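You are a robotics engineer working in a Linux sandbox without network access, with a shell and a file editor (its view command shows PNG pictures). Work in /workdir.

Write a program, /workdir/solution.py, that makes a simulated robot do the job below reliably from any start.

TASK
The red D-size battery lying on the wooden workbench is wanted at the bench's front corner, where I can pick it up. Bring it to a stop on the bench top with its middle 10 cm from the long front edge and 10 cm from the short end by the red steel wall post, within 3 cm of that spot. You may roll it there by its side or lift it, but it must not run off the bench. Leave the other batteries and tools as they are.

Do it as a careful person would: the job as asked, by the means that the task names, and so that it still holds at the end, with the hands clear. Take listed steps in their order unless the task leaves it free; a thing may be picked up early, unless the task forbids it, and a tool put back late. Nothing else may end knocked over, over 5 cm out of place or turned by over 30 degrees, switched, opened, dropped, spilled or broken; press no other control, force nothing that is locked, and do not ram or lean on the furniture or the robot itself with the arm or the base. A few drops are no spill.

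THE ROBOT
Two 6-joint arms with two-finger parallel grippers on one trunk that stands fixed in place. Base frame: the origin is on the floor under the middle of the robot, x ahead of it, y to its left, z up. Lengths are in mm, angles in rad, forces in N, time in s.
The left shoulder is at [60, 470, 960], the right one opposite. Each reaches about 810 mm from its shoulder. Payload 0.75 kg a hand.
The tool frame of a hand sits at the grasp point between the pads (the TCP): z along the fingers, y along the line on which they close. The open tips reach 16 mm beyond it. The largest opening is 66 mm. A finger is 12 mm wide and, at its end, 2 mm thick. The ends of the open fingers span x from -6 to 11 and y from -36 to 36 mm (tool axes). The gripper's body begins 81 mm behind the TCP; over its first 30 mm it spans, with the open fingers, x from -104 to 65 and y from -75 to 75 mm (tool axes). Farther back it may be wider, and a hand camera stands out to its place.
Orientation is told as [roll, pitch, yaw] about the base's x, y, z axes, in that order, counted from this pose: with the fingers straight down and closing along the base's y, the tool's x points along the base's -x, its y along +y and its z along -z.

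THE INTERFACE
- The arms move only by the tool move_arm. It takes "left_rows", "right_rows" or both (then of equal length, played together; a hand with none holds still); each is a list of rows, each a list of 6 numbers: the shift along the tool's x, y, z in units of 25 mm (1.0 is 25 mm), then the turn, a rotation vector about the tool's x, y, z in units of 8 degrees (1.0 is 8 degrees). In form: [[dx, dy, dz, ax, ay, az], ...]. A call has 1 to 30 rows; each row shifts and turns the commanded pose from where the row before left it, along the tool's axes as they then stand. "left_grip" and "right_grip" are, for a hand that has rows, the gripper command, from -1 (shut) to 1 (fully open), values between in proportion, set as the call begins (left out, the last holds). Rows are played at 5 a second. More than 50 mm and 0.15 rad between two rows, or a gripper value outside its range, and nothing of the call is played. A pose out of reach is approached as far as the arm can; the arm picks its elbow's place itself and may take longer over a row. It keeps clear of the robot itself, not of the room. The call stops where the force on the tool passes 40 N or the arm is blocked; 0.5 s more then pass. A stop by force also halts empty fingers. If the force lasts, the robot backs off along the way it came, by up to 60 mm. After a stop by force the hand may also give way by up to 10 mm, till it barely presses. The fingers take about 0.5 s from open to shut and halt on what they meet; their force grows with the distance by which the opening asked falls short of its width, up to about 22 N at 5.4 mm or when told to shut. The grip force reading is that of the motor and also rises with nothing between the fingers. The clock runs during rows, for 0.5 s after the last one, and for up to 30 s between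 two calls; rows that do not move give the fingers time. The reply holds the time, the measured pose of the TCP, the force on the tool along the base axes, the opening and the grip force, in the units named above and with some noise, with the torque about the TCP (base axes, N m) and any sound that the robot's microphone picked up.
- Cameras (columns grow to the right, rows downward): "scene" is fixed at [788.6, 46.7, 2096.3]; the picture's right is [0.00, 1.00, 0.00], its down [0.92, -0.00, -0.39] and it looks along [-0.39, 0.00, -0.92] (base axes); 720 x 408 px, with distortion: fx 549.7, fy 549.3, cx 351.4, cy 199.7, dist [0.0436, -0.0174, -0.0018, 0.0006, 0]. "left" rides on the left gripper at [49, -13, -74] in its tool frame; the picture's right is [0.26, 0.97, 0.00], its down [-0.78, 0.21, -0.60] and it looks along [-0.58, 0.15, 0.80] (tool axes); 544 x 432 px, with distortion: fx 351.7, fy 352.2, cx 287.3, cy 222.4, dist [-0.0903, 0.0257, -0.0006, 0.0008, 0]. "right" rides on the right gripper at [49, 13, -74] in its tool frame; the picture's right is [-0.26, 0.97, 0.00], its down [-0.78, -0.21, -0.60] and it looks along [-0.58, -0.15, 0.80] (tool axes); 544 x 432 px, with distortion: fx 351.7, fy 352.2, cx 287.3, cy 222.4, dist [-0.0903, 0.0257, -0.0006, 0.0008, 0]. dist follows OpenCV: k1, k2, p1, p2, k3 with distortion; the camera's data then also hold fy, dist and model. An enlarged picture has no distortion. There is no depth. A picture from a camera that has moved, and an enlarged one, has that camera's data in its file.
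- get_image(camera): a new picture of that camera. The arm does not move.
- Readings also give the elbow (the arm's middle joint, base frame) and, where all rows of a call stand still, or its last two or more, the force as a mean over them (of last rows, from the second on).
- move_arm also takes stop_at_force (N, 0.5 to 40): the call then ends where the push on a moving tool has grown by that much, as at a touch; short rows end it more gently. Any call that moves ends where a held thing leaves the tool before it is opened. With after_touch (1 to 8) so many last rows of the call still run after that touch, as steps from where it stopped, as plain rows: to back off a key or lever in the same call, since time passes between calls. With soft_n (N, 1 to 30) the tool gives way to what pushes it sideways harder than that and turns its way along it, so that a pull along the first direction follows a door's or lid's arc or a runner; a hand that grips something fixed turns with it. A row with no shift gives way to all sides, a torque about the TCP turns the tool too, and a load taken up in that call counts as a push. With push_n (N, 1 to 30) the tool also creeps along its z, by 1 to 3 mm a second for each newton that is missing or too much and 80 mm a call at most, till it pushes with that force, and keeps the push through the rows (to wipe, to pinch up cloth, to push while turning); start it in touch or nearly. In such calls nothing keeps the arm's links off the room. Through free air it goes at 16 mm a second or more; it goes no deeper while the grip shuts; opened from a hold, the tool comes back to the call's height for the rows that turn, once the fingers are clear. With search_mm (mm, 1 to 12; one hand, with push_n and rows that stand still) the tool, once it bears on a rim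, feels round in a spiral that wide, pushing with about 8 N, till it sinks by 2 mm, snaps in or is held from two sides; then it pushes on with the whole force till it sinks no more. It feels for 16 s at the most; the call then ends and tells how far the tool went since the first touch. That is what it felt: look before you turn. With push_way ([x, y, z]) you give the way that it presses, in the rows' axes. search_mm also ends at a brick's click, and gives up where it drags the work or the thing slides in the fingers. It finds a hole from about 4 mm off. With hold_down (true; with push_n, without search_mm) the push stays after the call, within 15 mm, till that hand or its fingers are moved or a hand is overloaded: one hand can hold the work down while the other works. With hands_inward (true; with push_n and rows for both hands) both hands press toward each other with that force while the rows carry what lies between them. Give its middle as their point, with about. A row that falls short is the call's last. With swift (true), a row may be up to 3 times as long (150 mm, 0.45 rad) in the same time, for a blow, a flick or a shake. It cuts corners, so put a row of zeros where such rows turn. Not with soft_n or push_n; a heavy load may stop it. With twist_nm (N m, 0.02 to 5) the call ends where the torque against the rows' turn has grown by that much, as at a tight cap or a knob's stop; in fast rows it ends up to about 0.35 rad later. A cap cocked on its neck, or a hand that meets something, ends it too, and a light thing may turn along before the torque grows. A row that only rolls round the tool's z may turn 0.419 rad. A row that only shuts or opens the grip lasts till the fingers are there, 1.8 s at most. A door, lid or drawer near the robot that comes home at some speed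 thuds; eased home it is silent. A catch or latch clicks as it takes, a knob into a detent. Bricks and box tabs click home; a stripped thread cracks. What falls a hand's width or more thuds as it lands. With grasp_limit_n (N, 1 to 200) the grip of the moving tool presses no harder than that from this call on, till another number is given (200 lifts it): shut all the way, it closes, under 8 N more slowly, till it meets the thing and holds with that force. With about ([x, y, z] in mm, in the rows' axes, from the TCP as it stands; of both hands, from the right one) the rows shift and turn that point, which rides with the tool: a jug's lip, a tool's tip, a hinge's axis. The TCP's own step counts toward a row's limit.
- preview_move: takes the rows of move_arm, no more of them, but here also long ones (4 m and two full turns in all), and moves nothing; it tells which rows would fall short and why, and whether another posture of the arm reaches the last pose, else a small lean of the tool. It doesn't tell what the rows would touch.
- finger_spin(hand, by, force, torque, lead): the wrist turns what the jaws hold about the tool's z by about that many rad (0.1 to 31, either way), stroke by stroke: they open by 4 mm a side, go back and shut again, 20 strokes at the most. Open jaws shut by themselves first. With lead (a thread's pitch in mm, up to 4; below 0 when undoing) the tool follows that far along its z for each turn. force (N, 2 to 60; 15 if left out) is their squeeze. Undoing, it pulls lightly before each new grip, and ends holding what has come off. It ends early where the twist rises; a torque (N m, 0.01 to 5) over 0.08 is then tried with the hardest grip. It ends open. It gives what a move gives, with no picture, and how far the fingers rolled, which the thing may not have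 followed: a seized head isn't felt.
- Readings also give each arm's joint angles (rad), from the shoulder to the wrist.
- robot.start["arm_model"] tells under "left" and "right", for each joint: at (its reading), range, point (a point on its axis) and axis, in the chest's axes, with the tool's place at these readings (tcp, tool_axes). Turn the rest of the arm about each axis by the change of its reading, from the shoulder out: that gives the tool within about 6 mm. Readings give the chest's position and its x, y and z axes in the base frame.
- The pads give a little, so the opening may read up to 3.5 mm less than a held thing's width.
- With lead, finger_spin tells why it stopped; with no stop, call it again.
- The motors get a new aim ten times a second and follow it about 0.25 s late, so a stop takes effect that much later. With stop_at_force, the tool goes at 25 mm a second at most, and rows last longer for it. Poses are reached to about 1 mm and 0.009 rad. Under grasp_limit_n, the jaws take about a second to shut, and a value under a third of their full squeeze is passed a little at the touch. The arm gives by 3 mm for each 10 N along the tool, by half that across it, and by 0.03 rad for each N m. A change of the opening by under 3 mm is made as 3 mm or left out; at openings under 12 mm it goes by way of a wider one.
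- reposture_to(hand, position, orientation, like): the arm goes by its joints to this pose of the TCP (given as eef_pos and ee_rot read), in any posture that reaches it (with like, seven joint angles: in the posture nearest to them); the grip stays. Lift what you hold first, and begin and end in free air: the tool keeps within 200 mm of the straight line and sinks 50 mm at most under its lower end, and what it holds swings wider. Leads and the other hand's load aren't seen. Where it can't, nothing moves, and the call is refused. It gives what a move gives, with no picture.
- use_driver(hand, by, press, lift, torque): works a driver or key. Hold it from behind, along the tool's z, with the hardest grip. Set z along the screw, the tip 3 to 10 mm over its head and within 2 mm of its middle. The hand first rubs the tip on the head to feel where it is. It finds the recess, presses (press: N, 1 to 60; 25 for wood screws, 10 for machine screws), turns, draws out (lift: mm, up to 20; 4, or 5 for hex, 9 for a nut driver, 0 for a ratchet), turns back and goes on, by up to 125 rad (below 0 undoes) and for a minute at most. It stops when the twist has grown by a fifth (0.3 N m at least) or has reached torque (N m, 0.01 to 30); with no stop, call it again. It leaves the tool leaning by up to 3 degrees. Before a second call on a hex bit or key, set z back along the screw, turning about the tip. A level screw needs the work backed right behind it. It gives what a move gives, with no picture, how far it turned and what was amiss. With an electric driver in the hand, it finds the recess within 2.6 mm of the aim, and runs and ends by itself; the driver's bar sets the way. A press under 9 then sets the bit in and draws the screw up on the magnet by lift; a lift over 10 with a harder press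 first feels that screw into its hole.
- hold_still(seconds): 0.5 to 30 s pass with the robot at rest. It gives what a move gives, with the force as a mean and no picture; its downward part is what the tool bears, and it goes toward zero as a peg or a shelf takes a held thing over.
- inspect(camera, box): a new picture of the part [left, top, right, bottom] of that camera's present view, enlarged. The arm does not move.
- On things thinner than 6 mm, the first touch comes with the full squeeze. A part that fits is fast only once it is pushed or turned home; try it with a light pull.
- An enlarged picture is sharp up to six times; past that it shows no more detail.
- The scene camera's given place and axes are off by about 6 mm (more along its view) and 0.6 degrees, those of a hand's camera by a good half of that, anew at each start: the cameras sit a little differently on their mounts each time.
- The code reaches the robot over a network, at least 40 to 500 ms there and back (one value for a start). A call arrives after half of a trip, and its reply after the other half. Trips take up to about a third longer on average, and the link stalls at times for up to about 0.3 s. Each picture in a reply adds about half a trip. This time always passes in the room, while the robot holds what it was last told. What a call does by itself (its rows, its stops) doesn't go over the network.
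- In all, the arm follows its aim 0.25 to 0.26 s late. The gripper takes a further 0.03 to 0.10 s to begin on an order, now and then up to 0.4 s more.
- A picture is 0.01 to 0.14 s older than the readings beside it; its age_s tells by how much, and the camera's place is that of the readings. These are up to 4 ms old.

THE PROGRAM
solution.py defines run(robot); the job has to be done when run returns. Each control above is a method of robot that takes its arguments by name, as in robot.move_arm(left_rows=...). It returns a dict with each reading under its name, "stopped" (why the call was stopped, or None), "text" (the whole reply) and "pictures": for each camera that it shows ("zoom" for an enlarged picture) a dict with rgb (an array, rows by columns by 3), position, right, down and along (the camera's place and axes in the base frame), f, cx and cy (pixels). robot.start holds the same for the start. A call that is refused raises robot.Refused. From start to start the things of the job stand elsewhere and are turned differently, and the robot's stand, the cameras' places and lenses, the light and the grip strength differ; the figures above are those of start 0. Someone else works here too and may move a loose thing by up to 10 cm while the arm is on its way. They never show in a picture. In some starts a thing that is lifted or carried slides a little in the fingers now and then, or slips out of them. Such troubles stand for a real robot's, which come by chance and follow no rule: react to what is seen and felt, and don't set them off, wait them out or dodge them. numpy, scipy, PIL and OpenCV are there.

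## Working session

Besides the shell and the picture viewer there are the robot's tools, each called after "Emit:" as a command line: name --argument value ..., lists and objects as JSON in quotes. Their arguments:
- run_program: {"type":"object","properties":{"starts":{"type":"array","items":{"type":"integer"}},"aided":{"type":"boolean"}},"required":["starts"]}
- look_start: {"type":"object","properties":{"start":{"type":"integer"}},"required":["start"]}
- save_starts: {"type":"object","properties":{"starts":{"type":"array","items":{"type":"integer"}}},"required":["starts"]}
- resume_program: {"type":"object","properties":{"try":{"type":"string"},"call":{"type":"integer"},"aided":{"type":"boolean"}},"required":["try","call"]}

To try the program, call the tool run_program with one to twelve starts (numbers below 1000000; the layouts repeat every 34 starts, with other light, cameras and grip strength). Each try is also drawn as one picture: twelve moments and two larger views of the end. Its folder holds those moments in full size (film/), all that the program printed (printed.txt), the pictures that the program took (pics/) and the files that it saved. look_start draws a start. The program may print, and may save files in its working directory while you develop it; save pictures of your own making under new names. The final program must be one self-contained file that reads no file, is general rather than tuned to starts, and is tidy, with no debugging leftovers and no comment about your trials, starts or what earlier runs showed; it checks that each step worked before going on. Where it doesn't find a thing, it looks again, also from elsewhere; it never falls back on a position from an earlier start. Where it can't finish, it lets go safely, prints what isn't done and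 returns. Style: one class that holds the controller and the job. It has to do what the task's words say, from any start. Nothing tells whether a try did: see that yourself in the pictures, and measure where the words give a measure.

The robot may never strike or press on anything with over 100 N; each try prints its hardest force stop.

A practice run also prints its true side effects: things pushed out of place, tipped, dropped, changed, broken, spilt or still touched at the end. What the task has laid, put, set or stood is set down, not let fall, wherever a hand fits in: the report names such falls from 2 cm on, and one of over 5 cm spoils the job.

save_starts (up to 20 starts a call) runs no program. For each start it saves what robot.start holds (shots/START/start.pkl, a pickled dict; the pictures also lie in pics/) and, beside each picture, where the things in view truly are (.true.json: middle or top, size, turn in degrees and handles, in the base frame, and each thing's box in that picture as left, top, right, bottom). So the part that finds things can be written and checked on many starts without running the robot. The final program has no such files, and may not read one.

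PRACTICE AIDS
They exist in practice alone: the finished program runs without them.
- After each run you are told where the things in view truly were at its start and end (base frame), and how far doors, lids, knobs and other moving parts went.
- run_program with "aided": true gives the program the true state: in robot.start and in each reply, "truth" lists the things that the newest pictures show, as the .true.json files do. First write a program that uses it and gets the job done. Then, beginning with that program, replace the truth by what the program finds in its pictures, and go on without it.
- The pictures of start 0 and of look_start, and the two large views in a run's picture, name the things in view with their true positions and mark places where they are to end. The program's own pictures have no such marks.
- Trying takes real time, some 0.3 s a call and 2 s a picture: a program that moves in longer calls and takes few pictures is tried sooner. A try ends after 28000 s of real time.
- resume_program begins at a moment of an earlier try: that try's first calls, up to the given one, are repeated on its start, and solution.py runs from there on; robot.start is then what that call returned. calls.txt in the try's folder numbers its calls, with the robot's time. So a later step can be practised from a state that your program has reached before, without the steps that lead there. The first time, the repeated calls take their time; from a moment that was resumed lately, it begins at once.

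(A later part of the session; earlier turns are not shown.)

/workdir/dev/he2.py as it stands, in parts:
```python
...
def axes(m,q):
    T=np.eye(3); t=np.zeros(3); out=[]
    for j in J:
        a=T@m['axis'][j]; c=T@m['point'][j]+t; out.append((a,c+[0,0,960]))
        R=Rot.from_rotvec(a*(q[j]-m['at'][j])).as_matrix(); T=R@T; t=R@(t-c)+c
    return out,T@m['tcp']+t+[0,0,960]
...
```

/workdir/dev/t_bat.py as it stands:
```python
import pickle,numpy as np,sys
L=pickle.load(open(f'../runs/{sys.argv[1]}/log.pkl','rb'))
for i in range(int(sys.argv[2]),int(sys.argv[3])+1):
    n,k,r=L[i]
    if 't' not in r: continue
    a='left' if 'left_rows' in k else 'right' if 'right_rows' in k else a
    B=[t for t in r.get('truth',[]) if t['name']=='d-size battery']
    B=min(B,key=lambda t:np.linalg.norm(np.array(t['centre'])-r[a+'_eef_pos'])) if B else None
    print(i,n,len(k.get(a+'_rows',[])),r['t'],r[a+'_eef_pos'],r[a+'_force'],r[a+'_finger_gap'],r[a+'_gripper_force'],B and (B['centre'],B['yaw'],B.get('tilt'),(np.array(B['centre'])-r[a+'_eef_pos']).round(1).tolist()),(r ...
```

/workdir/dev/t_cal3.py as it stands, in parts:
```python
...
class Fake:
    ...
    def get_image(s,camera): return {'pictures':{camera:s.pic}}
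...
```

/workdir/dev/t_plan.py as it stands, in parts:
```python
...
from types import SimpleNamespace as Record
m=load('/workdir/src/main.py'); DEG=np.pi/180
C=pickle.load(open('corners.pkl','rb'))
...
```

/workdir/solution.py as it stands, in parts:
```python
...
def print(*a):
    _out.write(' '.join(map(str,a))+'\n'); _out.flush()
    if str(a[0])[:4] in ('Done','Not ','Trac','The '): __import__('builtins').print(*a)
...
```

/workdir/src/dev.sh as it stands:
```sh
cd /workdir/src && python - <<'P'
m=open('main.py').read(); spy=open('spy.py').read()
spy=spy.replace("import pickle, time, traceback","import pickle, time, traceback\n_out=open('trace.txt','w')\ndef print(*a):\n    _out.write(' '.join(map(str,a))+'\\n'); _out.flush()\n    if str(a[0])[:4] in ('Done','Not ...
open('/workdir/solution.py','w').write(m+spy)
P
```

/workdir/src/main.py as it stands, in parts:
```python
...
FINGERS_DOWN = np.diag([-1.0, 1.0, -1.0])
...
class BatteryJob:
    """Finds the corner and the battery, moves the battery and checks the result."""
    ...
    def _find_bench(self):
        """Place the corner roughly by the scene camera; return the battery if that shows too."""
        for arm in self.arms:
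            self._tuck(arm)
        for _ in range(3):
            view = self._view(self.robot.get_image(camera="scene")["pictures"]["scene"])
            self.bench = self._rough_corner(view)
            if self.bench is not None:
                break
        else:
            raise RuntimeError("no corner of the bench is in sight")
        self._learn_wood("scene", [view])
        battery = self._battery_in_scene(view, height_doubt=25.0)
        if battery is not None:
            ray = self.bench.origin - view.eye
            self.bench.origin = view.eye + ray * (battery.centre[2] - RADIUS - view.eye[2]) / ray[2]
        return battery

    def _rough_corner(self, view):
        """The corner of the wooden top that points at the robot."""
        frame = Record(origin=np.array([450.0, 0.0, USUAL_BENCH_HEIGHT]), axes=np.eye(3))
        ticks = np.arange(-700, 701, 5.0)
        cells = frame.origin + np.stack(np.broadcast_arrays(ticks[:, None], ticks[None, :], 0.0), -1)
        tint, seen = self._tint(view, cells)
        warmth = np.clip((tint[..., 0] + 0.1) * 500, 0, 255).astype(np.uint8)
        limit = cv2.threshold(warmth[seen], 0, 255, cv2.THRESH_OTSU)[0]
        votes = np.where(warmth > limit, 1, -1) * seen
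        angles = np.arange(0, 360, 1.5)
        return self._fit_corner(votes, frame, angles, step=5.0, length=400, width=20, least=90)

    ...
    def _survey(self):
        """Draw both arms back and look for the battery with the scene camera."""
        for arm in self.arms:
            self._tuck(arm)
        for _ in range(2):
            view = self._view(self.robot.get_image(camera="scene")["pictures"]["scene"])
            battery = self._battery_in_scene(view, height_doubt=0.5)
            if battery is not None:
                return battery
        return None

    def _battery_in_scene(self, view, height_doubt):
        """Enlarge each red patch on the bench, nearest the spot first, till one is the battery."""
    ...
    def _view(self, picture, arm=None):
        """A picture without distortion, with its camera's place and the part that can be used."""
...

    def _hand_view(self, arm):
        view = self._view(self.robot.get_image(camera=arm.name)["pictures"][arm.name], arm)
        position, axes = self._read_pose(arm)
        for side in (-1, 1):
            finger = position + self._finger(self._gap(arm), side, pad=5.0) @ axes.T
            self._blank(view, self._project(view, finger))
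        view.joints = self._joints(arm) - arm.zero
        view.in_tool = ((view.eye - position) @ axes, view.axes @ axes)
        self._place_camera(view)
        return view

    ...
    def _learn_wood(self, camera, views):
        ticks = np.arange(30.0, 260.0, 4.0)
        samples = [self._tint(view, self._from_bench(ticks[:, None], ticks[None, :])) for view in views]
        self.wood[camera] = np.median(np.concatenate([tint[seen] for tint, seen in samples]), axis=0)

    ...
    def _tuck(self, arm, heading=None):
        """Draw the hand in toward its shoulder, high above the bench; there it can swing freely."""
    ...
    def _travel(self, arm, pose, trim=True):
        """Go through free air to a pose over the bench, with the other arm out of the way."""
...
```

```bash
cd /workdir && for s in 45 67; do grep -v "_set_gap [3-6]" runs/021_start$s/trace.txt | tail -n +8 | cut -c1-200; done; cd dev; python t_bat.py 021_start45 56 66;  python t_bat.py 021_start67 56 84
```

```text
[ 47   124s cpu 7.6] _fit_hand left True zero [-0.5  0.3 -0.3  0.8 -1.7 -2.8] mount [-2.3 -0.5  1.7] [ 0.1 -0.2  0.1] shoulder [-4.8  2.   0.4] level 929.2
[ 49   138s cpu 0.1] _battery_in left [542.3  -9.1 946. ] uv [115.4 224.9  16.9] yaw 303 fit 0.27 white 302 truth (array([542.,  -9., 946.]), -55.0)
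[ 49   138s cpu 0.0] _align_scene [-12.9  -5.2  -4.5] -> [-12.9  -5.2   0. ]
[ 49   138s cpu 0.3] _plan left cost 22 gap 44 tilt 45 roll 0 skew 0 grip [542.3  -9.1 952.2] q [-41.5  55.   43.1 -17.1  39.2  24.4] place [100.  100.   23.1] via [102.4 176.6  41.1]
[ 51   143s cpu 0.2] _battery_in left [542.3  -8.4 945.9] uv [114.8 225.4  16.7] yaw 304 fit 0.37 white 288 truth (array([542.,  -9., 946.]), -55.0)
[ 51   143s cpu 0.4] _plan left cost 15 gap 44 tilt 45 roll 0 skew 0 grip [542.3  -8.4 952.2] q [-41.6  54.8  43.5 -16.7  38.9  23.8] place [100.  100.   23.1] via [101.9 177.1  41.1]
[ 53   146s cpu 0.0] _glide True to h=61 err [-0.4  1.4  1.5] 0.2 gap 44.0
[ 54   146s cpu 0.0] _still_there True
[ 55   149s cpu 0.0] _glide True to h=33 err [-0.1  1.  -2.8] 0.2 gap 44.0
[ 56   150s cpu 0.0] _glide True to h=23 err [ 1.6 -0.7  1.1] 0.6 gap 44.0
[ 57   152s cpu 0.0] _set_gap 0 -> 31.8
[ 58   153s cpu 0.0] _glide True to h=41 err [-1.3 -0.7 -3.2] 0.2 gap 31.8
[ 60   156s cpu 0.0] _glide True to h=41 err [-0.6 -0.7  0.8] 0.0 gap 31.8
[ 61   159s cpu 0.0] _glide True to h=41 err [ 0.7 -0.7  2. ] 0.5 gap 26.3
   !! 62 stopped in row 1 (left hand): the held thing left the tool; the commanded pose is now the measured one 
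[ 62   160s cpu 0.0] _glide False to h=39 err [ 0.9 -1.7 10.6] 1.0 gap 0.0
[ 63   164s cpu 0.0] _glide True to h=100 err [-0.   0.6 -0.9] 0.1 gap 0.0
[ 65   166s cpu 0.1] _battery_in left [445.7 -90.1 945.8] uv [104.3  99.3  16.7] yaw 303 fit 0.31 white 282 truth (array([446., -90., 946.]), -57.0)
[ 67   168s cpu 0.2] _battery_in left [445.7 -90.2 945.8] uv [104.3  99.2  16.6] yaw 302 fit 0.31 white 306 truth (array([446., -90., 946.]), -57.0)
[ 71   176s cpu 0.2] _battery_in scene [446.3 -90.7 945.7] uv [105.2  99.3  16.5] yaw 303 fit 0.13 white 282 truth (array([446., -90., 946.]), -57.0)
Done: the battery rests 4 mm from the spot; the hands are clear.
[ 47   128s cpu 6.6] _fit_hand left True zero [-1.3  0.4 -0.   6.6  1.7 -0.7] mount [ 1.   0.1 -2. ] [ 0.1 -0.6  0.1] shoulder [-3.  -5.6 -4.1] level 928.3
[ 50   143s cpu 0.1] _battery_in left [502.6  98.4 945.7] uv [ 71.  320.3  17.4] yaw 267 fit 0.20 white 363 truth (array([508.,  91., 946.]), -94.0)
[ 50   143s cpu 0.0] _align_scene [-5.1  9.2 -9.5] -> [-5.1  9.2  0. ]
[ 50   143s cpu 0.4] _plan left cost 13 gap 66.0 tilt 30 roll 0 skew 0 grip [502.6  98.4 951.7] q [-30.5  47.8  49.3 -28.2  70.6  69.5] place [100.  100.   23.4] via [ 85.5 210.2  41.4]
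[ 52   149s cpu 0.2] _battery_in left None
[ 54   156s cpu 0.2] _battery_in left None
[ 56   159s cpu 0.4] _battery_in left [501.7 151.5 945.5] uv [ 33.2 357.8  17.2] yaw 267 fit 0.17 white 355 truth (array([508., 144., 947.]), -94.0)
[ 56   159s cpu 0.6] _plan left cost 14 gap 66.0 tilt 30 roll 0 skew 0 grip [501.7 151.5 951.7] q [-25.3  41.8  59.5 -29.7  69.2  76.3] place [100.  100.   23.4] via [ 66.6 228.9  41.4]
[ 58   166s cpu 0.2] _battery_in left [502.7 153.9 945.4] uv [ 32.3 360.2  17.1] yaw 266 fit 0.23 white 283 truth (array([508., 144., 947.]), -94.0)
[ 58   166s cpu 0.5] _plan left cost 9 gap 66.0 tilt 30 roll 0 skew 0 grip [502.7 153.9 951.7] q [-25.   42.2  59.  -29.8  70.   77.3] place [100.  100.   23.4] via [ 66.2 230.1  41.4]
[ 59   169s cpu 0.0] _glide True to h=61 err [-0.5 -0.3 -1.4] 0.3 gap 66.0
[ 60   169s cpu 0.0] _still_there True
[ 61   171s cpu 0.0] _glide True to h=33 err [1.7 1.1 1.5] 0.2 gap 66.0
[ 62   172s cpu 0.0] _glide True to h=23 err [ 0.1 -0.5 -1.3] 0.4 gap 66.0
[ 63   174s cpu 0.0] _set_gap 0 -> 31.9
   !! 64 stopped in row 4 (left hand): the held thing left the tool; the commanded pose is now the measured one 
[ 64   176s cpu 0.0] _glide False to h=41 err [-0.5 -1.6  6.4] 0.7 gap 0.0
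[ 65   179s cpu 0.0] _glide True to h=98 err [-0.9  0.2 -2.8] 0.5 gap 0.0
[ 67   180s cpu 0.1] _battery_in left [502.7 153.1 945.3] uv [ 32.9 359.6  17. ] yaw 266 fit 0.19 white 326 truth (array([508., 144., 946.]), -94.0)
[ 67   180s cpu 0.5] _plan left cost 14 gap 66.0 tilt 30 roll 0 skew 0 grip [502.7 153.1 951.7] q [-25.   42.3  58.7 -29.8  70.2  77.5] place [100.  100.   23.4] via [ 66.5 229.8  41.4]
[ 69   182s cpu 0.4] _battery_in left [502.7 153.1 944.7] uv [ 32.9 359.6  16.4] yaw 265 fit 0.24 white 274 truth (array([508., 144., 946.]), -94.0)
[ 69   182s cpu 0.4] _plan left cost 9 gap 66.0 tilt 30 roll 0 skew 0 grip [502.7 153.1 951.7] q [-25.   42.4  58.6 -29.8  70.3  77.6] place [100.  100.   23.4] via [ 66.5 229.8  41.4]
[ 70   184s cpu 0.0] _glide True to h=61 err [ 0.1  1.  -3.3] 0.5 gap 65.4
[ 71   184s cpu 0.0] _still_there True
[ 73   188s cpu 0.0] _glide True to h=33 err [-0.4 -0.4 -3.1] 0.1 gap 65.4
[ 74   189s cpu 0.0] _glide True to h=23 err [0.1 1.4 1.2] 0.1 gap 65.4
[ 75   190s cpu 0.0] _set_gap 0 -> 31.3
[ 76   192s cpu 0.0] _glide True to h=41 err [ 0.5 -0.2 -0.7] 0.2 gap 31.9
   !! 77 stopped in row 1 (left hand): the held thing left the tool; the commanded pose is now the measured one 
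[ 77   193s cpu 0.0] _glide False to h=41 err [ 65.9 114.2   7.2] 7.7 gap 0.0
[ 78   196s cpu 0.0] _glide True to h=99 err [-0.6 -0.3 -3.3] 0.4 gap 0.0
[ 80   197s cpu 0.2] _battery_in left [502.1 150.9 945.4] uv [ 34.  357.6  17.1] yaw 265 fit 0.20 white 309 truth (array([507., 141., 946.]), -95.0)
[ 80   197s cpu 0.5] _plan left cost 14 gap 66.0 tilt 30 roll 0 skew 0 grip [502.1 150.9 951.7] q [-25.3  42.5  58.4 -29.8  70.4  77.5] place [100.  100.   23.4] via [ 67.  228.8  41.4]
[ 82   199s cpu 0.3] _battery_in left [502.3 151.2 944.8] uv [ 34.  357.9  16.5] yaw 265 fit 0.24 white 288 truth (array([507., 141., 946.]), -95.0)
[ 82   199s cpu 0.5] _plan left cost 9 gap 66.0 tilt 30 roll 0 skew 0 grip [502.3 151.2 951.7] q [-25.2  42.7  58.1 -29.8  70.7  77.9] place [100.  100.   23.4] via [ 67.  229.   41.4]
[ 83   201s cpu 0.0] _glide True to h=61 err [ 0.1 -0.3 -0.8] 0.2 gap 65.7
[ 84   201s cpu 0.0] _still_there True
[ 85   204s cpu 0.0] _glide True to h=33 err [-0.5  0.2 -0.4] 0.1 gap 65.7
[ 86   205s cpu 0.0] _glide True to h=23 err [-0.6  0.8 -1. ] 0.2 gap 65.7
[ 87   206s cpu 0.0] _set_gap 0 -> 31.3
[ 88   208s cpu 0.0] _glide True to h=41 err [-1.2 -0.5 -3.2] 0.6 gap 31.3
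[ 89   212s cpu 0.0] _glide True to h=41 err [-0.   1.4 -0.9] 0.9 gap 31.3
[ 90   216s cpu 0.0] _glide True to h=41 err [-0.1 -0.7 -2.3] 0.4 gap 31.3
[ 91   218s cpu 0.0] _glide True to h=35 err [ 0.5 -0.6  0.2] 0.1 gap 31.3
[ 92   219s cpu 0.0] _glide True to h=31 err [ 0.9 -0.5  0.7] 0.1 gap 31.3
[ 93   220s cpu 0.0] _glide True to h=28 err [ 0.1  0.  -0. ] 0.1 gap 31.3
[ 94   222s cpu 0.0] _glide True to h=24 err [ 0.   0.5 -0.9] 0.2 gap 31.3
[ 95   223s cpu 0.0] _glide True to h=19 err [ 0.1 -0.1  3.6] 0.2 gap 31.3
[104   234s cpu 0.0] _glide True to h=69 err [-1.7 -1.5  6.2] 0.6 gap 66.0
[105   234s cpu 0.2] _battery_in left [369.9 -81.9 945.5] uv [101.8  98.6  17.2] yaw 280 fit 0.25 white 337 truth (array([372., -89., 946.]), -80.0)
[107   237s cpu 0.2] _battery_in left [369.9 -82.  945.5] uv [101.8  98.6  17.2] yaw 280 fit 0.24 white 284 truth (array([372., -89., 946.]), -80.0)
[111   246s cpu 0.2] _battery_in scene [369.3 -81.1 944.8] uv [100.8  98.8  16.5] yaw 280 fit 0.31 white 375 truth (array([372., -89., 946.]), -80.0)
Done: the battery rests 2 mm from the spot; the hands are clear.
56 move_arm 6 150.3 [547.0, -5.9, 951.5] [-20.3, 18.9, -4.2] 44.0 0.0 ([542.0, -9.0, 946.0], -55.0, 0, [-5.0, -3.1, -5.5])  
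57 move_arm 2 152.0 [546.8, -6.3, 951.5] [-7.0, 6.8, 1.3] 31.8 32.7 ([542.0, -9.0, 947.0], -55.0, 0, [-4.8, -2.7, -4.5])  
58 move_arm 4 153.4 [544.0, -5.9, 965.3] [-2.7, -0.1, -10.8] 31.8 33.0 ([540.0, -8.0, 960.0], -56.0, 1, [-4.0, -2.1, -5.3])  
59 move_arm 8 155.6 [504.7, -28.4, 969.7] [21.6, -20.1, -0.5] 31.8 32.8 ([500.0, -32.0, 965.0], -56.0, 1, [-4.7, -3.6, -4.7])  
60 move_arm 2 156.5 [502.0, -30.5, 968.8] [22.1, -19.8, -0.1] 31.8 32.9 ([497.0, -34.0, 964.0], -56.0, 1, [-5.0, -3.5, -4.8])  
61 move_arm 11 159.4 [448.9, -82.9, 969.6] [-8.2, 12.1, -1.3] 26.3 13.5 ([446.0, -90.0, 946.0], -57.0, 15, [-2.9, -7.1, -23.6])  
62 move_arm 4 160.5 [449.9, -84.6, 976.1] [-8.2, 9.4, -4.0] 0.0 24.0 ([446.0, -91.0, 946.0], -57.0, 15, [-3.9, -6.4, -30.1]) stopped in row 1 (left hand): the held thing left the tool; the comman 
63 move_arm 14 163.8 [419.8, -40.5, 1024.9] [12.5, -19.1, 1.0] 0.0 24.9 ([446.0, -90.0, 946.0], -57.0, 15, [26.2, -49.5, -78.9])  
64 move_arm 2 165.6 [419.8, -40.4, 1024.8] [-2.2, 4.4, -1.8] 65.9 0.0 ([446.0, -90.0, 946.0], -57.0, 15, [26.2, -49.6, -78.8])  
66 hold_still 0 167.9 [419.8, -40.4, 1024.8] [-2.3, 4.7, -2.2] 65.9 0.1 ([446.0, -90.0, 946.0], -57.0, 15, [26.2, -49.6, -78.8])  
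57 move_arm 30 166.4 [512.8, 179.2, 1022.3] [4.2, -2.7, 6.4] 66.0 0.1 ([508.0, 144.0, 947.0], -94.0, 2, [-4.8, -35.2, -75.3])  
59 move_arm 4 168.6 [513.3, 172.4, 1008.3] [0.2, 1.0, 5.4] 66.0 0.1 ([508.0, 144.0, 947.0], -94.0, 2, [-5.3, -28.4, -61.3])  
61 move_arm 7 170.7 [515.2, 158.1, 983.0] [3.4, -1.4, 5.6] 66.0 0.0 ([508.0, 144.0, 947.0], -94.0, 2, [-7.2, -14.1, -36.0])  
62 move_arm 6 172.5 [513.7, 150.9, 970.1] [3.0, -0.5, 5.0] 66.0 0.1 ([508.0, 144.0, 947.0], -94.0, 2, [-5.7, -6.9, -23.1])  
63 move_arm 2 173.9 [513.7, 150.7, 969.7] [-6.5, 2.8, 2.3] 31.9 33.1 ([508.0, 145.0, 946.0], -94.0, 2, [-5.7, -5.7, -23.7])  
64 move_arm 4 175.9 [511.9, 149.5, 996.0] [-1.8, 0.0, -1.0] 0.0 25.5 ([508.0, 144.0, 946.0], -94.0, 15, [-3.9, -5.5, -50.0]) stopped in row 4 (left hand): the held thing left the tool; the comman 
65 move_arm 11 178.7 [510.7, 178.1, 1043.5] [-2.0, 0.7, -9.5] 0.0 26.0 ([508.0, 144.0, 946.0], -94.0, 15, [-2.7, -34.1, -97.5])  
66 move_arm 2 180.2 [511.4, 179.5, 1046.7] [-4.1, 1.3, -9.6] 65.4 0.0 ([508.0, 144.0, 946.0], -94.0, 15, [-3.4, -35.5, -100.7])  
68 move_arm 4 182.3 [514.2, 177.8, 1018.6] [4.6, -1.8, 6.8] 65.4 0.1 ([508.0, 144.0, 946.0], -94.0, 15, [-6.2, -33.8, -72.6])  
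70 move_arm 3 184.4 [514.1, 172.8, 1006.4] [-10.5, 4.6, -0.5] 65.4 0.2 ([508.0, 144.0, 946.0], -94.0, 15, [-6.1, -28.8, -60.4])  
72 move_arm 7 186.6 [514.6, 155.1, 985.5] [2.1, 0.1, 5.8] 65.4 0.1 ([508.0, 144.0, 946.0], -94.0, 15, [-6.6, -11.1, -39.5])  
73 move_arm 2 187.6 [513.3, 155.8, 978.4] [9.8, -4.0, 5.2] 65.4 0.0 ([508.0, 144.0, 946.0], -94.0, 15, [-5.3, -11.8, -32.4])  
74 move_arm 4 189.0 [513.5, 151.8, 972.6] [-18.9, 9.2, -3.3] 65.4 0.2 ([508.0, 144.0, 946.0], -94.0, 15, [-5.5, -7.8, -26.6])  
75 move_arm 2 190.2 [513.5, 151.7, 972.4] [-17.5, 9.1, 0.1] 31.3 33.3 ([507.0, 144.0, 946.0], -94.0, 15, [-6.5, -7.7, -26.4])  
76 move_arm 4 191.6 [513.1, 150.0, 988.9] [-1.8, 0.8, -8.7] 31.9 0.1 ([507.0, 142.0, 947.0], -95.0, 15, [-6.1, -8.0, -41.9])  
77 move_arm 18 192.7 [511.7, 148.1, 996.9] [-2.8, 0.3, -0.4] 0.0 22.8 ([507.0, 141.0, 946.0], -95.0, 15, [-4.7, -7.1, -50.9]) stopped in row 1 (left hand): the held thing left the tool; the comman 
78 move_arm 11 195.5 [511.3, 176.6, 1043.9] [1.5, -2.2, -6.1] 0.0 22.6 ([507.0, 141.0, 946.0], -95.0, 15, [-4.3, -35.6, -97.9])  
79 move_arm 2 196.9 [510.8, 176.5, 1049.1] [4.6, -2.0, -3.7] 65.7 0.0 ([507.0, 141.0, 946.0], -95.0, 15, [-3.8, -35.5, -103.1])  
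81 move_arm 4 199.2 [515.5, 177.5, 1018.6] [4.7, -1.1, 6.6] 65.7 0.1 ([507.0, 141.0, 946.0], -95.0, 15, [-8.5, -36.5, -72.6])  
83 move_arm 3 201.3 [513.7, 169.6, 1008.9] [4.0, -0.6, 5.4] 65.7 0.1 ([507.0, 141.0, 946.0], -95.0, 15, [-6.7, -28.6, -62.9])  
```

```bash
cd /workdir && python - <<'P'
s=open('src/main.py').read()
def rep(a,b):
    global s
    assert s.count(a)==1,(s.count(a),a)
    s=s.replace(a,b)
rep('''        """Place the corner roughly by the scene camera; return the battery if that shows too."""
        for arm in self.arms:
            self._tuck(arm)
        for _ in range(3):
            view = self._view(self.robot.get_image(camera="scene")["pictures"]["scene"])
            self.bench = self._rough_corner(view)
            if self.bench is not None:
                break
        else:
            raise RuntimeError("no corner of the bench is in sight")
        self._learn_wood("scene", [view])
        battery = self._battery_in_scene(view, height_doubt=25.0)
''','''        """Place the corner roughly; return the battery if the scene camera shows it."""
        for view in self._overviews():
            self.bench = self._rough_corner(view)
            if self.bench is not None:
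                break
        else:
            raise RuntimeError("no corner of the bench is in sight")
        scene = self._scene_view() if view.arm else view
        self._learn_wood("scene", [scene])
        battery = self._battery_in_scene(scene, height_doubt=25.0)
''')
rep('''    def _rough_corner(self, view):
''','''    def _overviews(self):
        """Views of the room ahead: by the scene camera, then by each hand from high up."""
        for _ in range(2):
            yield self._scene_view()
        for arm in self.arms:
            lookout = arm.shoulder * [1, 0.15, 1] + [140, 0, 260]
            self._travel(arm, (lookout, FINGERS_DOWN), trim=False)
            yield self._hand_view(arm)

    def _rough_corner(self, view):
''')
rep('''        """Draw both arms back and look for the battery with the scene camera."""
        for arm in self.arms:
            self._tuck(arm)
        for _ in range(2):
            view = self._view(self.robot.get_image(camera="scene")["pictures"]["scene"])
            battery = self._battery_in_scene(view, height_doubt=0.5)
''','''        """Look for the battery with the scene camera, both arms drawn back."""
        for _ in range(2):
            battery = self._battery_in_scene(self._scene_view(), height_doubt=0.5)
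''')
rep('''    def _hand_view(self, arm):
''','''    def _scene_view(self):
        for arm in self.arms:
            self._tuck(arm)
        return self._view(self.robot.get_image(camera="scene")["pictures"]["scene"])

    def _hand_view(self, arm):
''')
open('src/main.py','w').write(s)
P
sh src/dev.sh; cat >> solution.py <<'P'
_orig=BatteryJob._rough_corner
def _blind(self,view):
    r=_orig(self,view); print('rough',view.arm and view.arm.name,r and (r.origin,np.degrees(np.arctan2(*r.axes[1::-1,0]))))
    return r if view.arm else None
BatteryJob._rough_corner=_blind
P
```

```text
(no output)
```

Emit:
run_program --starts '[2,15,27]' --aided true

```text
start 2: the program ran to its end; ended at 8 s after 5 calls; force stops 0; side effects: none; picture: runs/022_start2/film.png
truly, at the start (base frame, mm): d-size battery middle [409.0, 265.0, 946.0], turned 63.0 degrees; battery tester minus contact middle [431.0, 353.0, 957.0], slid to -0.0 (shut 0.0, open 8.0); battery tester middle [470.0, 375.0, 948.0], turned 0.0 degrees; d-size battery middle [370.0, 551.0, 950.0], turned 0.0 degrees; battery tester test button middle [522.0, 405.0, 967.0], slid to -0.0 (shut 0.0, open 4.0); d-size battery middle [370.0, 606.0, 950.0], turned 0.0 degrees; battery tray middle [408.0, 583.0, 937.0], turned -90.0 degrees; d-size battery middle [445.0, 606.0, 950.0], turned 0.0 degrees; left nail middle [660.0, 520.0, 1001.0], slid to 0.0 (shut 0.0, open 26.0); flat battery tub middle [410.0, 740.0, 955.0], turned -90.0 degrees; nailing block middle [730.0, 520.0, 962.0], turned 0.0 degrees
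truly, at the end (base frame, mm): d-size battery middle [409.0, 265.0, 946.0], turned 63.0 degrees; battery tester minus contact middle [431.0, 353.0, 957.0], slid to -0.0 (shut 0.0, open 8.0); d-size battery middle [370.0, 551.0, 950.0], turned 0.0 degrees; battery tester middle [470.0, 375.0, 948.0], turned 0.0 degrees; d-size battery middle [370.0, 606.0, 950.0], turned 0.0 degrees; battery tester test button middle [522.0, 405.0, 967.0], slid to -0.0 (shut 0.0, open 4.0); battery tray middle [408.0, 583.0, 937.0], turned -90.0 degrees
truly, parts that move: battery tester minus contact slides from 0 (shut) to 8 (open) mm: -0 at the start, -0 to -0 on the way, -0 at the end; battery tester test button slides from 0 (shut) to 4 (open) mm: -0 at the start, -0 to -0 on the way, -0 at the end; left nail slides from 0 (shut) to 26 (open) mm: 0 at the start, 0 to 0 on the way, 0 at the end
Not done: the battery is not known to lie on the corner spot (the left arm met something on its way).

start 15: the program ran to its end; ended at 56 s after 16 calls; force stops 0; side effects: none; picture: runs/022_start15/film.png
truly, at the start (base frame, mm): d-size battery middle [489.0, -75.0, 946.0], turned -70.0 degrees; battery tester minus contact middle [627.0, -54.0, 957.0], slid to -0.0 (shut 0.0, open 8.0)
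truly, at the end (base frame, mm): d-size battery middle [489.0, -75.0, 946.0], turned -70.0 degrees
truly, parts that move: battery tester minus contact slides from 0 (shut) to 8 (open) mm: -0 at the start, -0 to -0 on the way, -0 at the end
Not done: the battery is not known to lie on the corner spot (no corner of the bench is in sight).

start 27: the program ran to its end; ended at 193 s after 83 calls; force stops 0; side effects: none; picture: runs/022_start27/film.png
truly, at the start (base frame, mm): d-size battery middle [420.0, 23.0, 946.0], turned 75.0 degrees; battery tester minus contact middle [599.0, 60.0, 957.0], slid to -0.0 (shut 0.0, open 8.0); battery tester middle [642.0, 48.0, 948.0], turned -45.0 degrees; battery tester test button middle [700.0, 33.0, 967.0], slid to -0.0 (shut 0.0, open 4.0)
truly, at the end (base frame, mm): d-size battery middle [406.0, -56.0, 946.0], turned 67.0 degrees
truly, parts that move: battery tester minus contact slides from 0 (shut) to 8 (open) mm: -0 at the start, -0 to -0 on the way, -0 at the end; battery tester test button slides from 0 (shut) to 4 (open) mm: -0 at the start, -0 to -0 on the way, -0 at the end; left nail slides from 0 (shut) to 26 (open) mm: 0 at the start, 0 to 0 on the way, 0 at the end
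Done: the battery rests 3 mm from the spot; the hands are clear.
```

```bash
cd /workdir && python dev/score.py 022; grep -h "rough\|_find_bench\|_measure_c\|!!" runs/022*/trace.txt | cut -c1-200
```

```text
022_start2 yaw 0.0 from [139. 165.] 63 to  [139. 165.] MISS 76 grips 0 [] calls 6 stops 1 | Not done: the battery is not known to lie on the corner spot
022_start15 yaw -45 from [ 82. 199.] 335 to ~ [ 82. 199.] MISS 101 grips 0 [] calls 17 stops 2 | Not done: the battery is not known to lie on the corner spot
022_start27 yaw -45.0 from [ 61. 163.] 120 to  [107.  98.] MISS 8 grips 1 ['rT'] calls 84 stops 2 | Done: the battery rests 3 mm from the spot; the hands are cl
rough None (array([ 290.9, -162.6,  920. ]), np.float64(-45.000000000000014))
rough None (array([ 290.9, -162.6,  920. ]), np.float64(-45.000000000000014))
   !! 7 None REACH
rough left None
   !! 13 None REACH
rough right None
rough None (array([272.5,  97.5, 920. ]), np.float64(0.0))
rough None (array([272.5,  97.5, 920. ]), np.float64(0.0))
   !! 5 stopped in row 13 (left hand): the arm was blocked (upper arm on something outside); the commanded pose is now the measured one 
rough None (array([264.3, -68.5, 920. ]), np.float64(-43.50000000000001))
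rough None (array([264.3, -68.5, 920. ]), np.float64(-43.50000000000001))
   !! 8 None REACH
rough left None
   !! 14 None REACH
rough right (array([ 220.9, -120.1,  920. ]), np.float64(-39.00000000000003))
[ 19    56s cpu 1.4] _find_bench [ 216.5 -120.7  937.6] -39.0 {'scene': array([0.1, 0.1], dtype=float32)}
[ 43   119s cpu 3.2] _measure_corner [263.1 -56.8 930.3] -43.0 goal [404.5 -51.9 930.3]
```

```bash
cd /workdir; wc -l src/main.py; sed -n 1,330p src/main.py
```

```text
915 src/main.py
"""Bring the red D-size battery to the front corner of the workbench.

The scene camera gives the rough places of the bench corner and the battery.  A hand then looks
at the bench from several sides, which calibrates its wrist and its camera on the wood grain and
fixes the corner.  The battery is gripped by its sides, carried low, set down by touch and looked
at again.  Lengths are in mm and angles in rad; a pose is a pair (position, axes as columns).
"""
from itertools import combinations, product
from types import SimpleNamespace as Record

import cv2
import numpy as np
from scipy import ndimage
from scipy.optimize import least_squares
from scipy.spatial.transform import Rotation

DEG = np.pi / 180
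UP = np.array([0.0, 0.0, 1.0])
FINGERS_DOWN = np.diag([-1.0, 1.0, -1.0])

# The job, in the bench's frame: from the corner along the front edge, then along the short end.
SPOT = np.array([100.0, 100.0])
CLOSE_ENOUGH, CLOSE_FROM_AFAR = 15.0, 22.0      # as a hand's camera and the scene camera see it
SCENE_DOUBT = 42.0              # how far the scene camera may misplace a thing
SEARCH_RANGE = 900.0            # from a shoulder; a red patch farther off is of no interest
POST_ZONE = (-55.0, 505.0)      # beside the short end, the post takes the room behind this point
USUAL_BENCH_HEIGHT = 920.0      # only where the search for the bench top begins
CLUTTER_HEIGHT = 42.0           # taken for whatever else lies near the battery

# The battery, along its axis from its middle toward the white plus end.
RADIUS, HALF_LENGTH = 16.5, 30.5
SLEEVE, WHITE_BAND = (-29.0, 13.5), (16.0, 20.0, 24.0)
RED = 35.0                      # the least redness of the sleeve

# The arms.  Joints: heading, shoulder, elbow, forearm roll, wrist pitch, spin.
MAX_GAP, EMPTY_GAP, HOLDING_GAPS = 66.0, 4.0, (24.0, 43.0)
LEAST_BEND, EASY_BEND = 17 * DEG, 44 * DEG      # a straighter elbow reads its friction as a load
JOINT_LOW = np.array([-3.0, -1.5, 0.0, -1.5, 0.25, -2.4])
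JOINT_HIGH = np.array([3.0, 1.38, 2.8, 1.5, 2.12, 2.4])
JOINT_PLAY = np.array([0.0016, 0.004, 0.0058, 0.0, 0.003, 0.0])    # half the friction dead band
PLAY_PER_REACH = np.array([0.0, 2.7e-5, 0.0, 0.0, 0.0, 0.0])        # it grows with the load
TAKE_UP = 10.0                  # how fast a reversing joint is led across its dead band
TUCK_RADIUS, TUCK_HEIGHT = 200.0, 170.0

# Heights: of a look and of the finger tips over the bench, the others over the grip.
VIEW_HEIGHT, TIP_HEIGHT, NEAR_HEIGHT, CARRY_HEIGHT = 115.0, 4.0, 50.0, 18.0

# Grips to choose from: the hand's lean along the battery and its turn against it, in degrees, its
# offset along the battery and the opening with which it comes down.  The fingers close level.
GRIP_PITCHES, GRIP_SKEWS = (0, 10, 20, 30, 38, 45), (0, -9, 9, -18, 18, -32, 32)
GRIP_SLIDES, GRIP_GAPS = (0, -10, 10), (MAX_GAP, 54, 44)

# The fingers open by these steps, so that the battery gathers no speed as it settles.
RELEASE_GAPS = (34.0, 37.5, 41.0, 44.5, 48.0, 52.0)

# Calibration views: spin, tilt and roll in degrees, then the shift in the bench's frame.
TOUR = ((-120, 0, 0, (0, 0, 0)), (-60, 0, 15, (0, 0, 0)), (-30, 20, -12, (0, 0, -15)),
        (0, 0, 0, (45, -25, 0)), (0, -8, 0, (-20, -20, 25)), (0, 0, 0, (-25, 55, 0)),
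        (30, 20, 12, (0, 0, -15)), (60, 0, -15, (0, 0, 0)), (120, 0, 0, (0, 0, 0)))


class BatteryJob:
    """Finds the corner and the battery, moves the battery and checks the result."""

    def __init__(self, robot):
        self.robot = robot
        self.state = robot.start
        self.arms = [self._describe_arm(name) for name in ("left", "right")]
        self.bench = None               # origin (the corner of the top) and axes
        self.scene = None               # the last scene view with the arms drawn back
        self.scene_shift = np.zeros(3)  # from where the scene camera sees things to where they are
        self.wood = {}                  # the tint of the bench for each camera
        self.wood_views = []            # the views on which the hands were calibrated
        self.close_views = []           # the hands' views of the battery's surroundings
        self.carrying = None            # the plan under which a hand holds the battery

    # ---------------------------------------------------------------- the job

    def run(self):
        try:
            self._do_job()
        except (RuntimeError, ValueError, self.robot.Refused) as trouble:
            print(f"Not done: the battery is not known to lie on the corner spot ({trouble}).")
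            self._stand_down()

    def _do_job(self):
        battery = self._find_bench()
        self._measure_corner()
        miss = None
        for _ in range(5):
            second_sighting = miss is not None
            miss = self._deliver(battery or self._search_by_hand())
            battery = self._survey()
            confirmed = battery is not None and self._miss(battery) < CLOSE_FROM_AFAR
            if miss is not None and (confirmed or second_sighting):
                print(f"Done: the battery rests {miss:.0f} mm from the spot; the hands are clear.")
                return
        raise RuntimeError("repeated attempts did not bring it there")

    def _deliver(self, sighting):
        """Work till a hand sees the battery at rest on the spot; return how far off it lies, or None."""
        self.close_views = []
        arm = self._plan(sighting).arm
        self._calibrate(arm)
        before, battery = None, self._look_over(arm, sighting.centre)
        if battery is not None:
            self._align_scene(battery.centre - sighting.centre)
        for _ in range(14):
            if battery is None:
                return None
            place = battery.centre
            steady = before is not None and np.linalg.norm(place - before.centre) < 3
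            if self._miss(battery) < CLOSE_ENOUGH:
                if steady:
                    return self._miss(battery)
                self._wait(1.5)
            else:
                plan = self._plan(battery)
                arm = plan.arm
                if steady and self._is_near(arm, self._backed(plan.grip)):
                    place = self._transfer(plan, battery)
                else:
                    self._calibrate(arm)
                    self._travel(arm, self._backed(plan.grip))
            before, battery = battery, self._look(arm) or self._look_over(arm, place)
        return None

    def _transfer(self, plan, battery):
        """Grip, carry and set down the battery; return where it was last known to be."""
        arm = plan.arm
        self._set_gap(arm, plan.gap)
        if (self._glide(arm, self._backed(plan.grip, NEAR_HEIGHT - 12), 6, trim=True)
                and self._still_there(arm, battery)
                and self._glide(arm, self._backed(plan.grip, 10), 6, trim=True)
                and self._glide(arm, plan.grip, 3, trim=True)):
            self._set_gap(arm, 0)
            self.carrying, plan.level = plan, self._pose(arm)[0][2]
            for pose in plan.route:
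                if not (self._holding(arm) and self._glide(arm, pose, 8, trim=True)):
                    break
            self._set_down(plan)
        last_known = battery.centre if self.carrying is None else self._pose(arm)[0]
        self._let_go(plan)
        return last_known

    def _set_down(self, plan):
        """Lower the held battery in short steps, to the height of the pick-up or till it stays."""
        arm, stalls = plan.arm, 0
        (x, y, height), axes = self._pose(arm)
        for _ in range(14):
            if not self._holding(arm) or height < plan.level + 0.5 + 2.5 * stalls or stalls == 2:
                return
            self._glide(arm, (np.array([x, y, min(height - 4, plan.level + CARRY_HEIGHT)]), axes), 2)
            before, height = height, self._pose(arm)[0][2]
            stalls = stalls + 1 if height > before - 1 else 0

    def _let_go(self, plan):
        """Ease the fingers off whatever they hold, let it settle between them and draw back."""
        arm = plan.arm
        if self.carrying is not None and self._gap(arm) > EMPTY_GAP:
            for gap in RELEASE_GAPS + (plan.gap,):
                self._set_gap(arm, max(gap, self._gap(arm)))
            self._wait(0.5)
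        self.carrying = None
        self._glide(arm, self._backed(self._pose(arm)), 6)
        self._set_gap(arm, MAX_GAP)

    def _stand_down(self):
        try:
            if self.carrying is not None:
                self._set_down(self.carrying)
                self._let_go(self.carrying)
            for arm in self.arms:
                self._tuck(arm)
        except (RuntimeError, self.robot.Refused) as trouble:
            print(f"The arms could not be drawn back ({trouble}).")

    def _arms_by_nearness(self):
        return sorted(self.arms, key=lambda arm: np.linalg.norm(arm.shoulder - self._from_bench(*SPOT)))

    def _miss(self, battery):
        return np.linalg.norm(self._on_bench(battery.centre)[:2] - SPOT)

    def _on_bench(self, points):
        return (points - self.bench.origin) @ self.bench.axes

    def _from_bench(self, along, back, height=0.0):
        local = np.stack(np.broadcast_arrays(along, back, height), -1)
        return self.bench.origin + local @ self.bench.axes.T

    # ---------------------------------------------------------------- finding the bench

    def _find_bench(self):
        """Place the corner roughly; return the battery if the scene camera shows it."""
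        for view in self._overviews():
            self.bench = self._rough_corner(view)
            if self.bench is not None:
                break
        else:
            raise RuntimeError("no corner of the bench is in sight")
        scene = self._scene_view() if view.arm else view
        self._learn_wood("scene", [scene])
        battery = self._battery_in_scene(scene, height_doubt=25.0)
        if battery is not None:
            ray = self.bench.origin - view.eye
            self.bench.origin = view.eye + ray * (battery.centre[2] - RADIUS - view.eye[2]) / ray[2]
        return battery

    def _overviews(self):
        """Views of the room ahead: by the scene camera, then by each hand from high up."""
        for _ in range(2):
            yield self._scene_view()
        for arm in self.arms:
            lookout = arm.shoulder * [1, 0.15, 1] + [140, 0, 260]
            self._travel(arm, (lookout, FINGERS_DOWN), trim=False)
            yield self._hand_view(arm)

    def _rough_corner(self, view):
        """The corner of the wooden top that points at the robot."""
        frame = Record(origin=np.array([450.0, 0.0, USUAL_BENCH_HEIGHT]), axes=np.eye(3))
        ticks = np.arange(-700, 701, 5.0)
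        cells = frame.origin + np.stack(np.broadcast_arrays(ticks[:, None], ticks[None, :], 0.0), -1)
        tint, seen = self._tint(view, cells)
        warmth = np.clip((tint[..., 0] + 0.1) * 500, 0, 255).astype(np.uint8)
        limit = cv2.threshold(warmth[seen], 0, 255, cv2.THRESH_OTSU)[0]
        votes = np.where(warmth > limit, 1, -1) * seen
        angles = np.arange(0, 360, 1.5)
        return self._fit_corner(votes, frame, angles, step=5.0, length=400, width=20, least=90)

    def _measure_corner(self):
        """Fix the corner by the camera of the nearer hand, which looks out over both edges."""
        arm = self._arms_by_nearness()[0]
        self._calibrate(arm)
        views = list(self.wood_views)
        ticks = np.arange(-280.0, 281.0)
        for place in (SPOT * 0.6, SPOT * 1.3, None):
            cells = self._from_bench(ticks[:, None], ticks[None, :])
            votes = np.clip(sum(self._wood_votes(view, cells) for view in views), -1, 1)
            angles = np.arange(-4, 4.1, 0.25)
            bench = self._fit_corner(votes, self.bench, angles, step=1.0, length=240, width=8, least=50)
            if bench is not None and np.linalg.norm(bench.origin - self.bench.origin) < 110:
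                self.bench = bench
                return
            if place is not None:
                views += self._tour(arm, self._from_bench(*place), TOUR[::2])
        raise RuntimeError("the edges of the bench could not be measured")

    def _fit_corner(self, votes, frame, angles, step, length, width, least):
        """Match two strips of wood, with none outside them, to a map of votes centred on the frame."""
        half, long, wide = len(votes) // 2, int(length / step), int(width / step)
        ticks = (np.arange(len(votes)) - half - 0.5) * step
        best, best_score = None, 0
        for angle in angles:
            turn = cv2.getRotationMatrix2D((half, half), -angle, 1.0)
            turned = cv2.warpAffine(votes.astype(np.float32), turn, votes.shape)
            edges = []
            for size, across in (((wide, long), 1), ((long, wide), 0)):
                strip = cv2.boxFilter(turned, -1, size, anchor=(0, 0), normalize=False,
                                      borderType=cv2.BORDER_CONSTANT)
                edges.append(np.minimum(strip, -np.roll(strip, wide, across)) * step / wide)
            axes = frame.axes @ self._turn("Z", angle * DEG)
            along, back, _ = frame.origin @ axes
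            facing = np.outer(along + ticks > -50, back + ticks > -50)
            score = (edges[0] + edges[1]) * (np.minimum(*edges) > least) * facing
            row, column = np.unravel_index(score.argmax(), score.shape)
            if score[row, column] > best_score:
                best_score = score[row, column]
                best = Record(origin=frame.origin + axes @ [ticks[row], ticks[column], 0], axes=axes)
        return best

    # ---------------------------------------------------------------- calibrating a hand

    def _calibrate(self, arm):
        """Find the arm's zeros and its camera's mount that make all views of the wood agree."""
        if arm.calibrated:
            return
        views = []
        for place in (SPOT, SPOT + [30, 40]):
            views += self._tour(arm, self._from_bench(*place), TOUR)
            arm.calibrated = self._fit_hand(arm, views)
            if arm.calibrated:
                self.wood_views += views
                return
        raise RuntimeError(f"the {arm.name} camera's views of the bench do not agree")

    def _tour(self, arm, place, stations):
        views = []
        for spin, tilt, roll, shift in stations:
            aim = place + self.bench.axes @ shift
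            pose = self._view_pose(arm, aim, VIEW_HEIGHT + shift[2], spin, tilt, roll)
            self._travel(arm, pose, trim=False)
            views.append(self._hand_view(arm))
        return views

    def _fit_hand(self, arm, views):
        """The first hand also finds the height of the bench, the second its own place by the first."""
        heading, base, level = (0.03, [25, 25, 4], 0) if self.wood_views else (0, [0, 0, 0], 30)
        doubt = np.r_[heading, 0.003, 0.005, [0.035] * 3, [4.0] * 3, [0.006] * 3, base, level]
        first_origin = self.bench.origin
        self._learn_wood(arm.name, views)

        def mismatch(guess, matches):
            values = guess * doubt
            arm.zero, arm.mount = values[:6], values[6:12]
            arm.shoulder = arm.told_shoulder + values[12:15]
            self.bench.origin = first_origin + values[15] * UP
            for view in views:
                self._place_camera(view)
            top = self.bench.origin[2]
            gaps = [self._on_level(match.one, match.here, top) - self._on_level(match.other, match.there, top)
                    for match in matches]
            return np.concatenate(gaps)[:, :2]

        def residuals(guess, matches, noise):
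            gaps = mismatch(guess, matches) / noise
            size = np.linalg.norm(gaps, axis=1, keepdims=True) + 1e-9
            return np.r_[(gaps * np.sqrt(np.log1p(size ** 2)) / size).ravel(), guess]

        guess = np.zeros(len(doubt))
        for step, search, noises in ((1.3, 42, (15, 3)), (0.8, 18, (1.5,)), (0.8, 6, (0.6,))):
            matches = self._match_grain(views, step, search)
            if len(matches) < 4:
                return False
            for noise in noises:
                guess = least_squares(residuals, guess, args=(matches, noise), ftol=1e-5).x
        agree = np.linalg.norm(mismatch(guess, matches), axis=1) < 1.0
        across = np.concatenate([[match.other.arm is not arm] * len(match.here) for match in matches])
        tied_to_other_hand = not self.wood_views or agree[across].sum() >= 15
        return agree[~across].sum() >= 30 and agree.mean() > 0.5 and tied_to_other_hand
```

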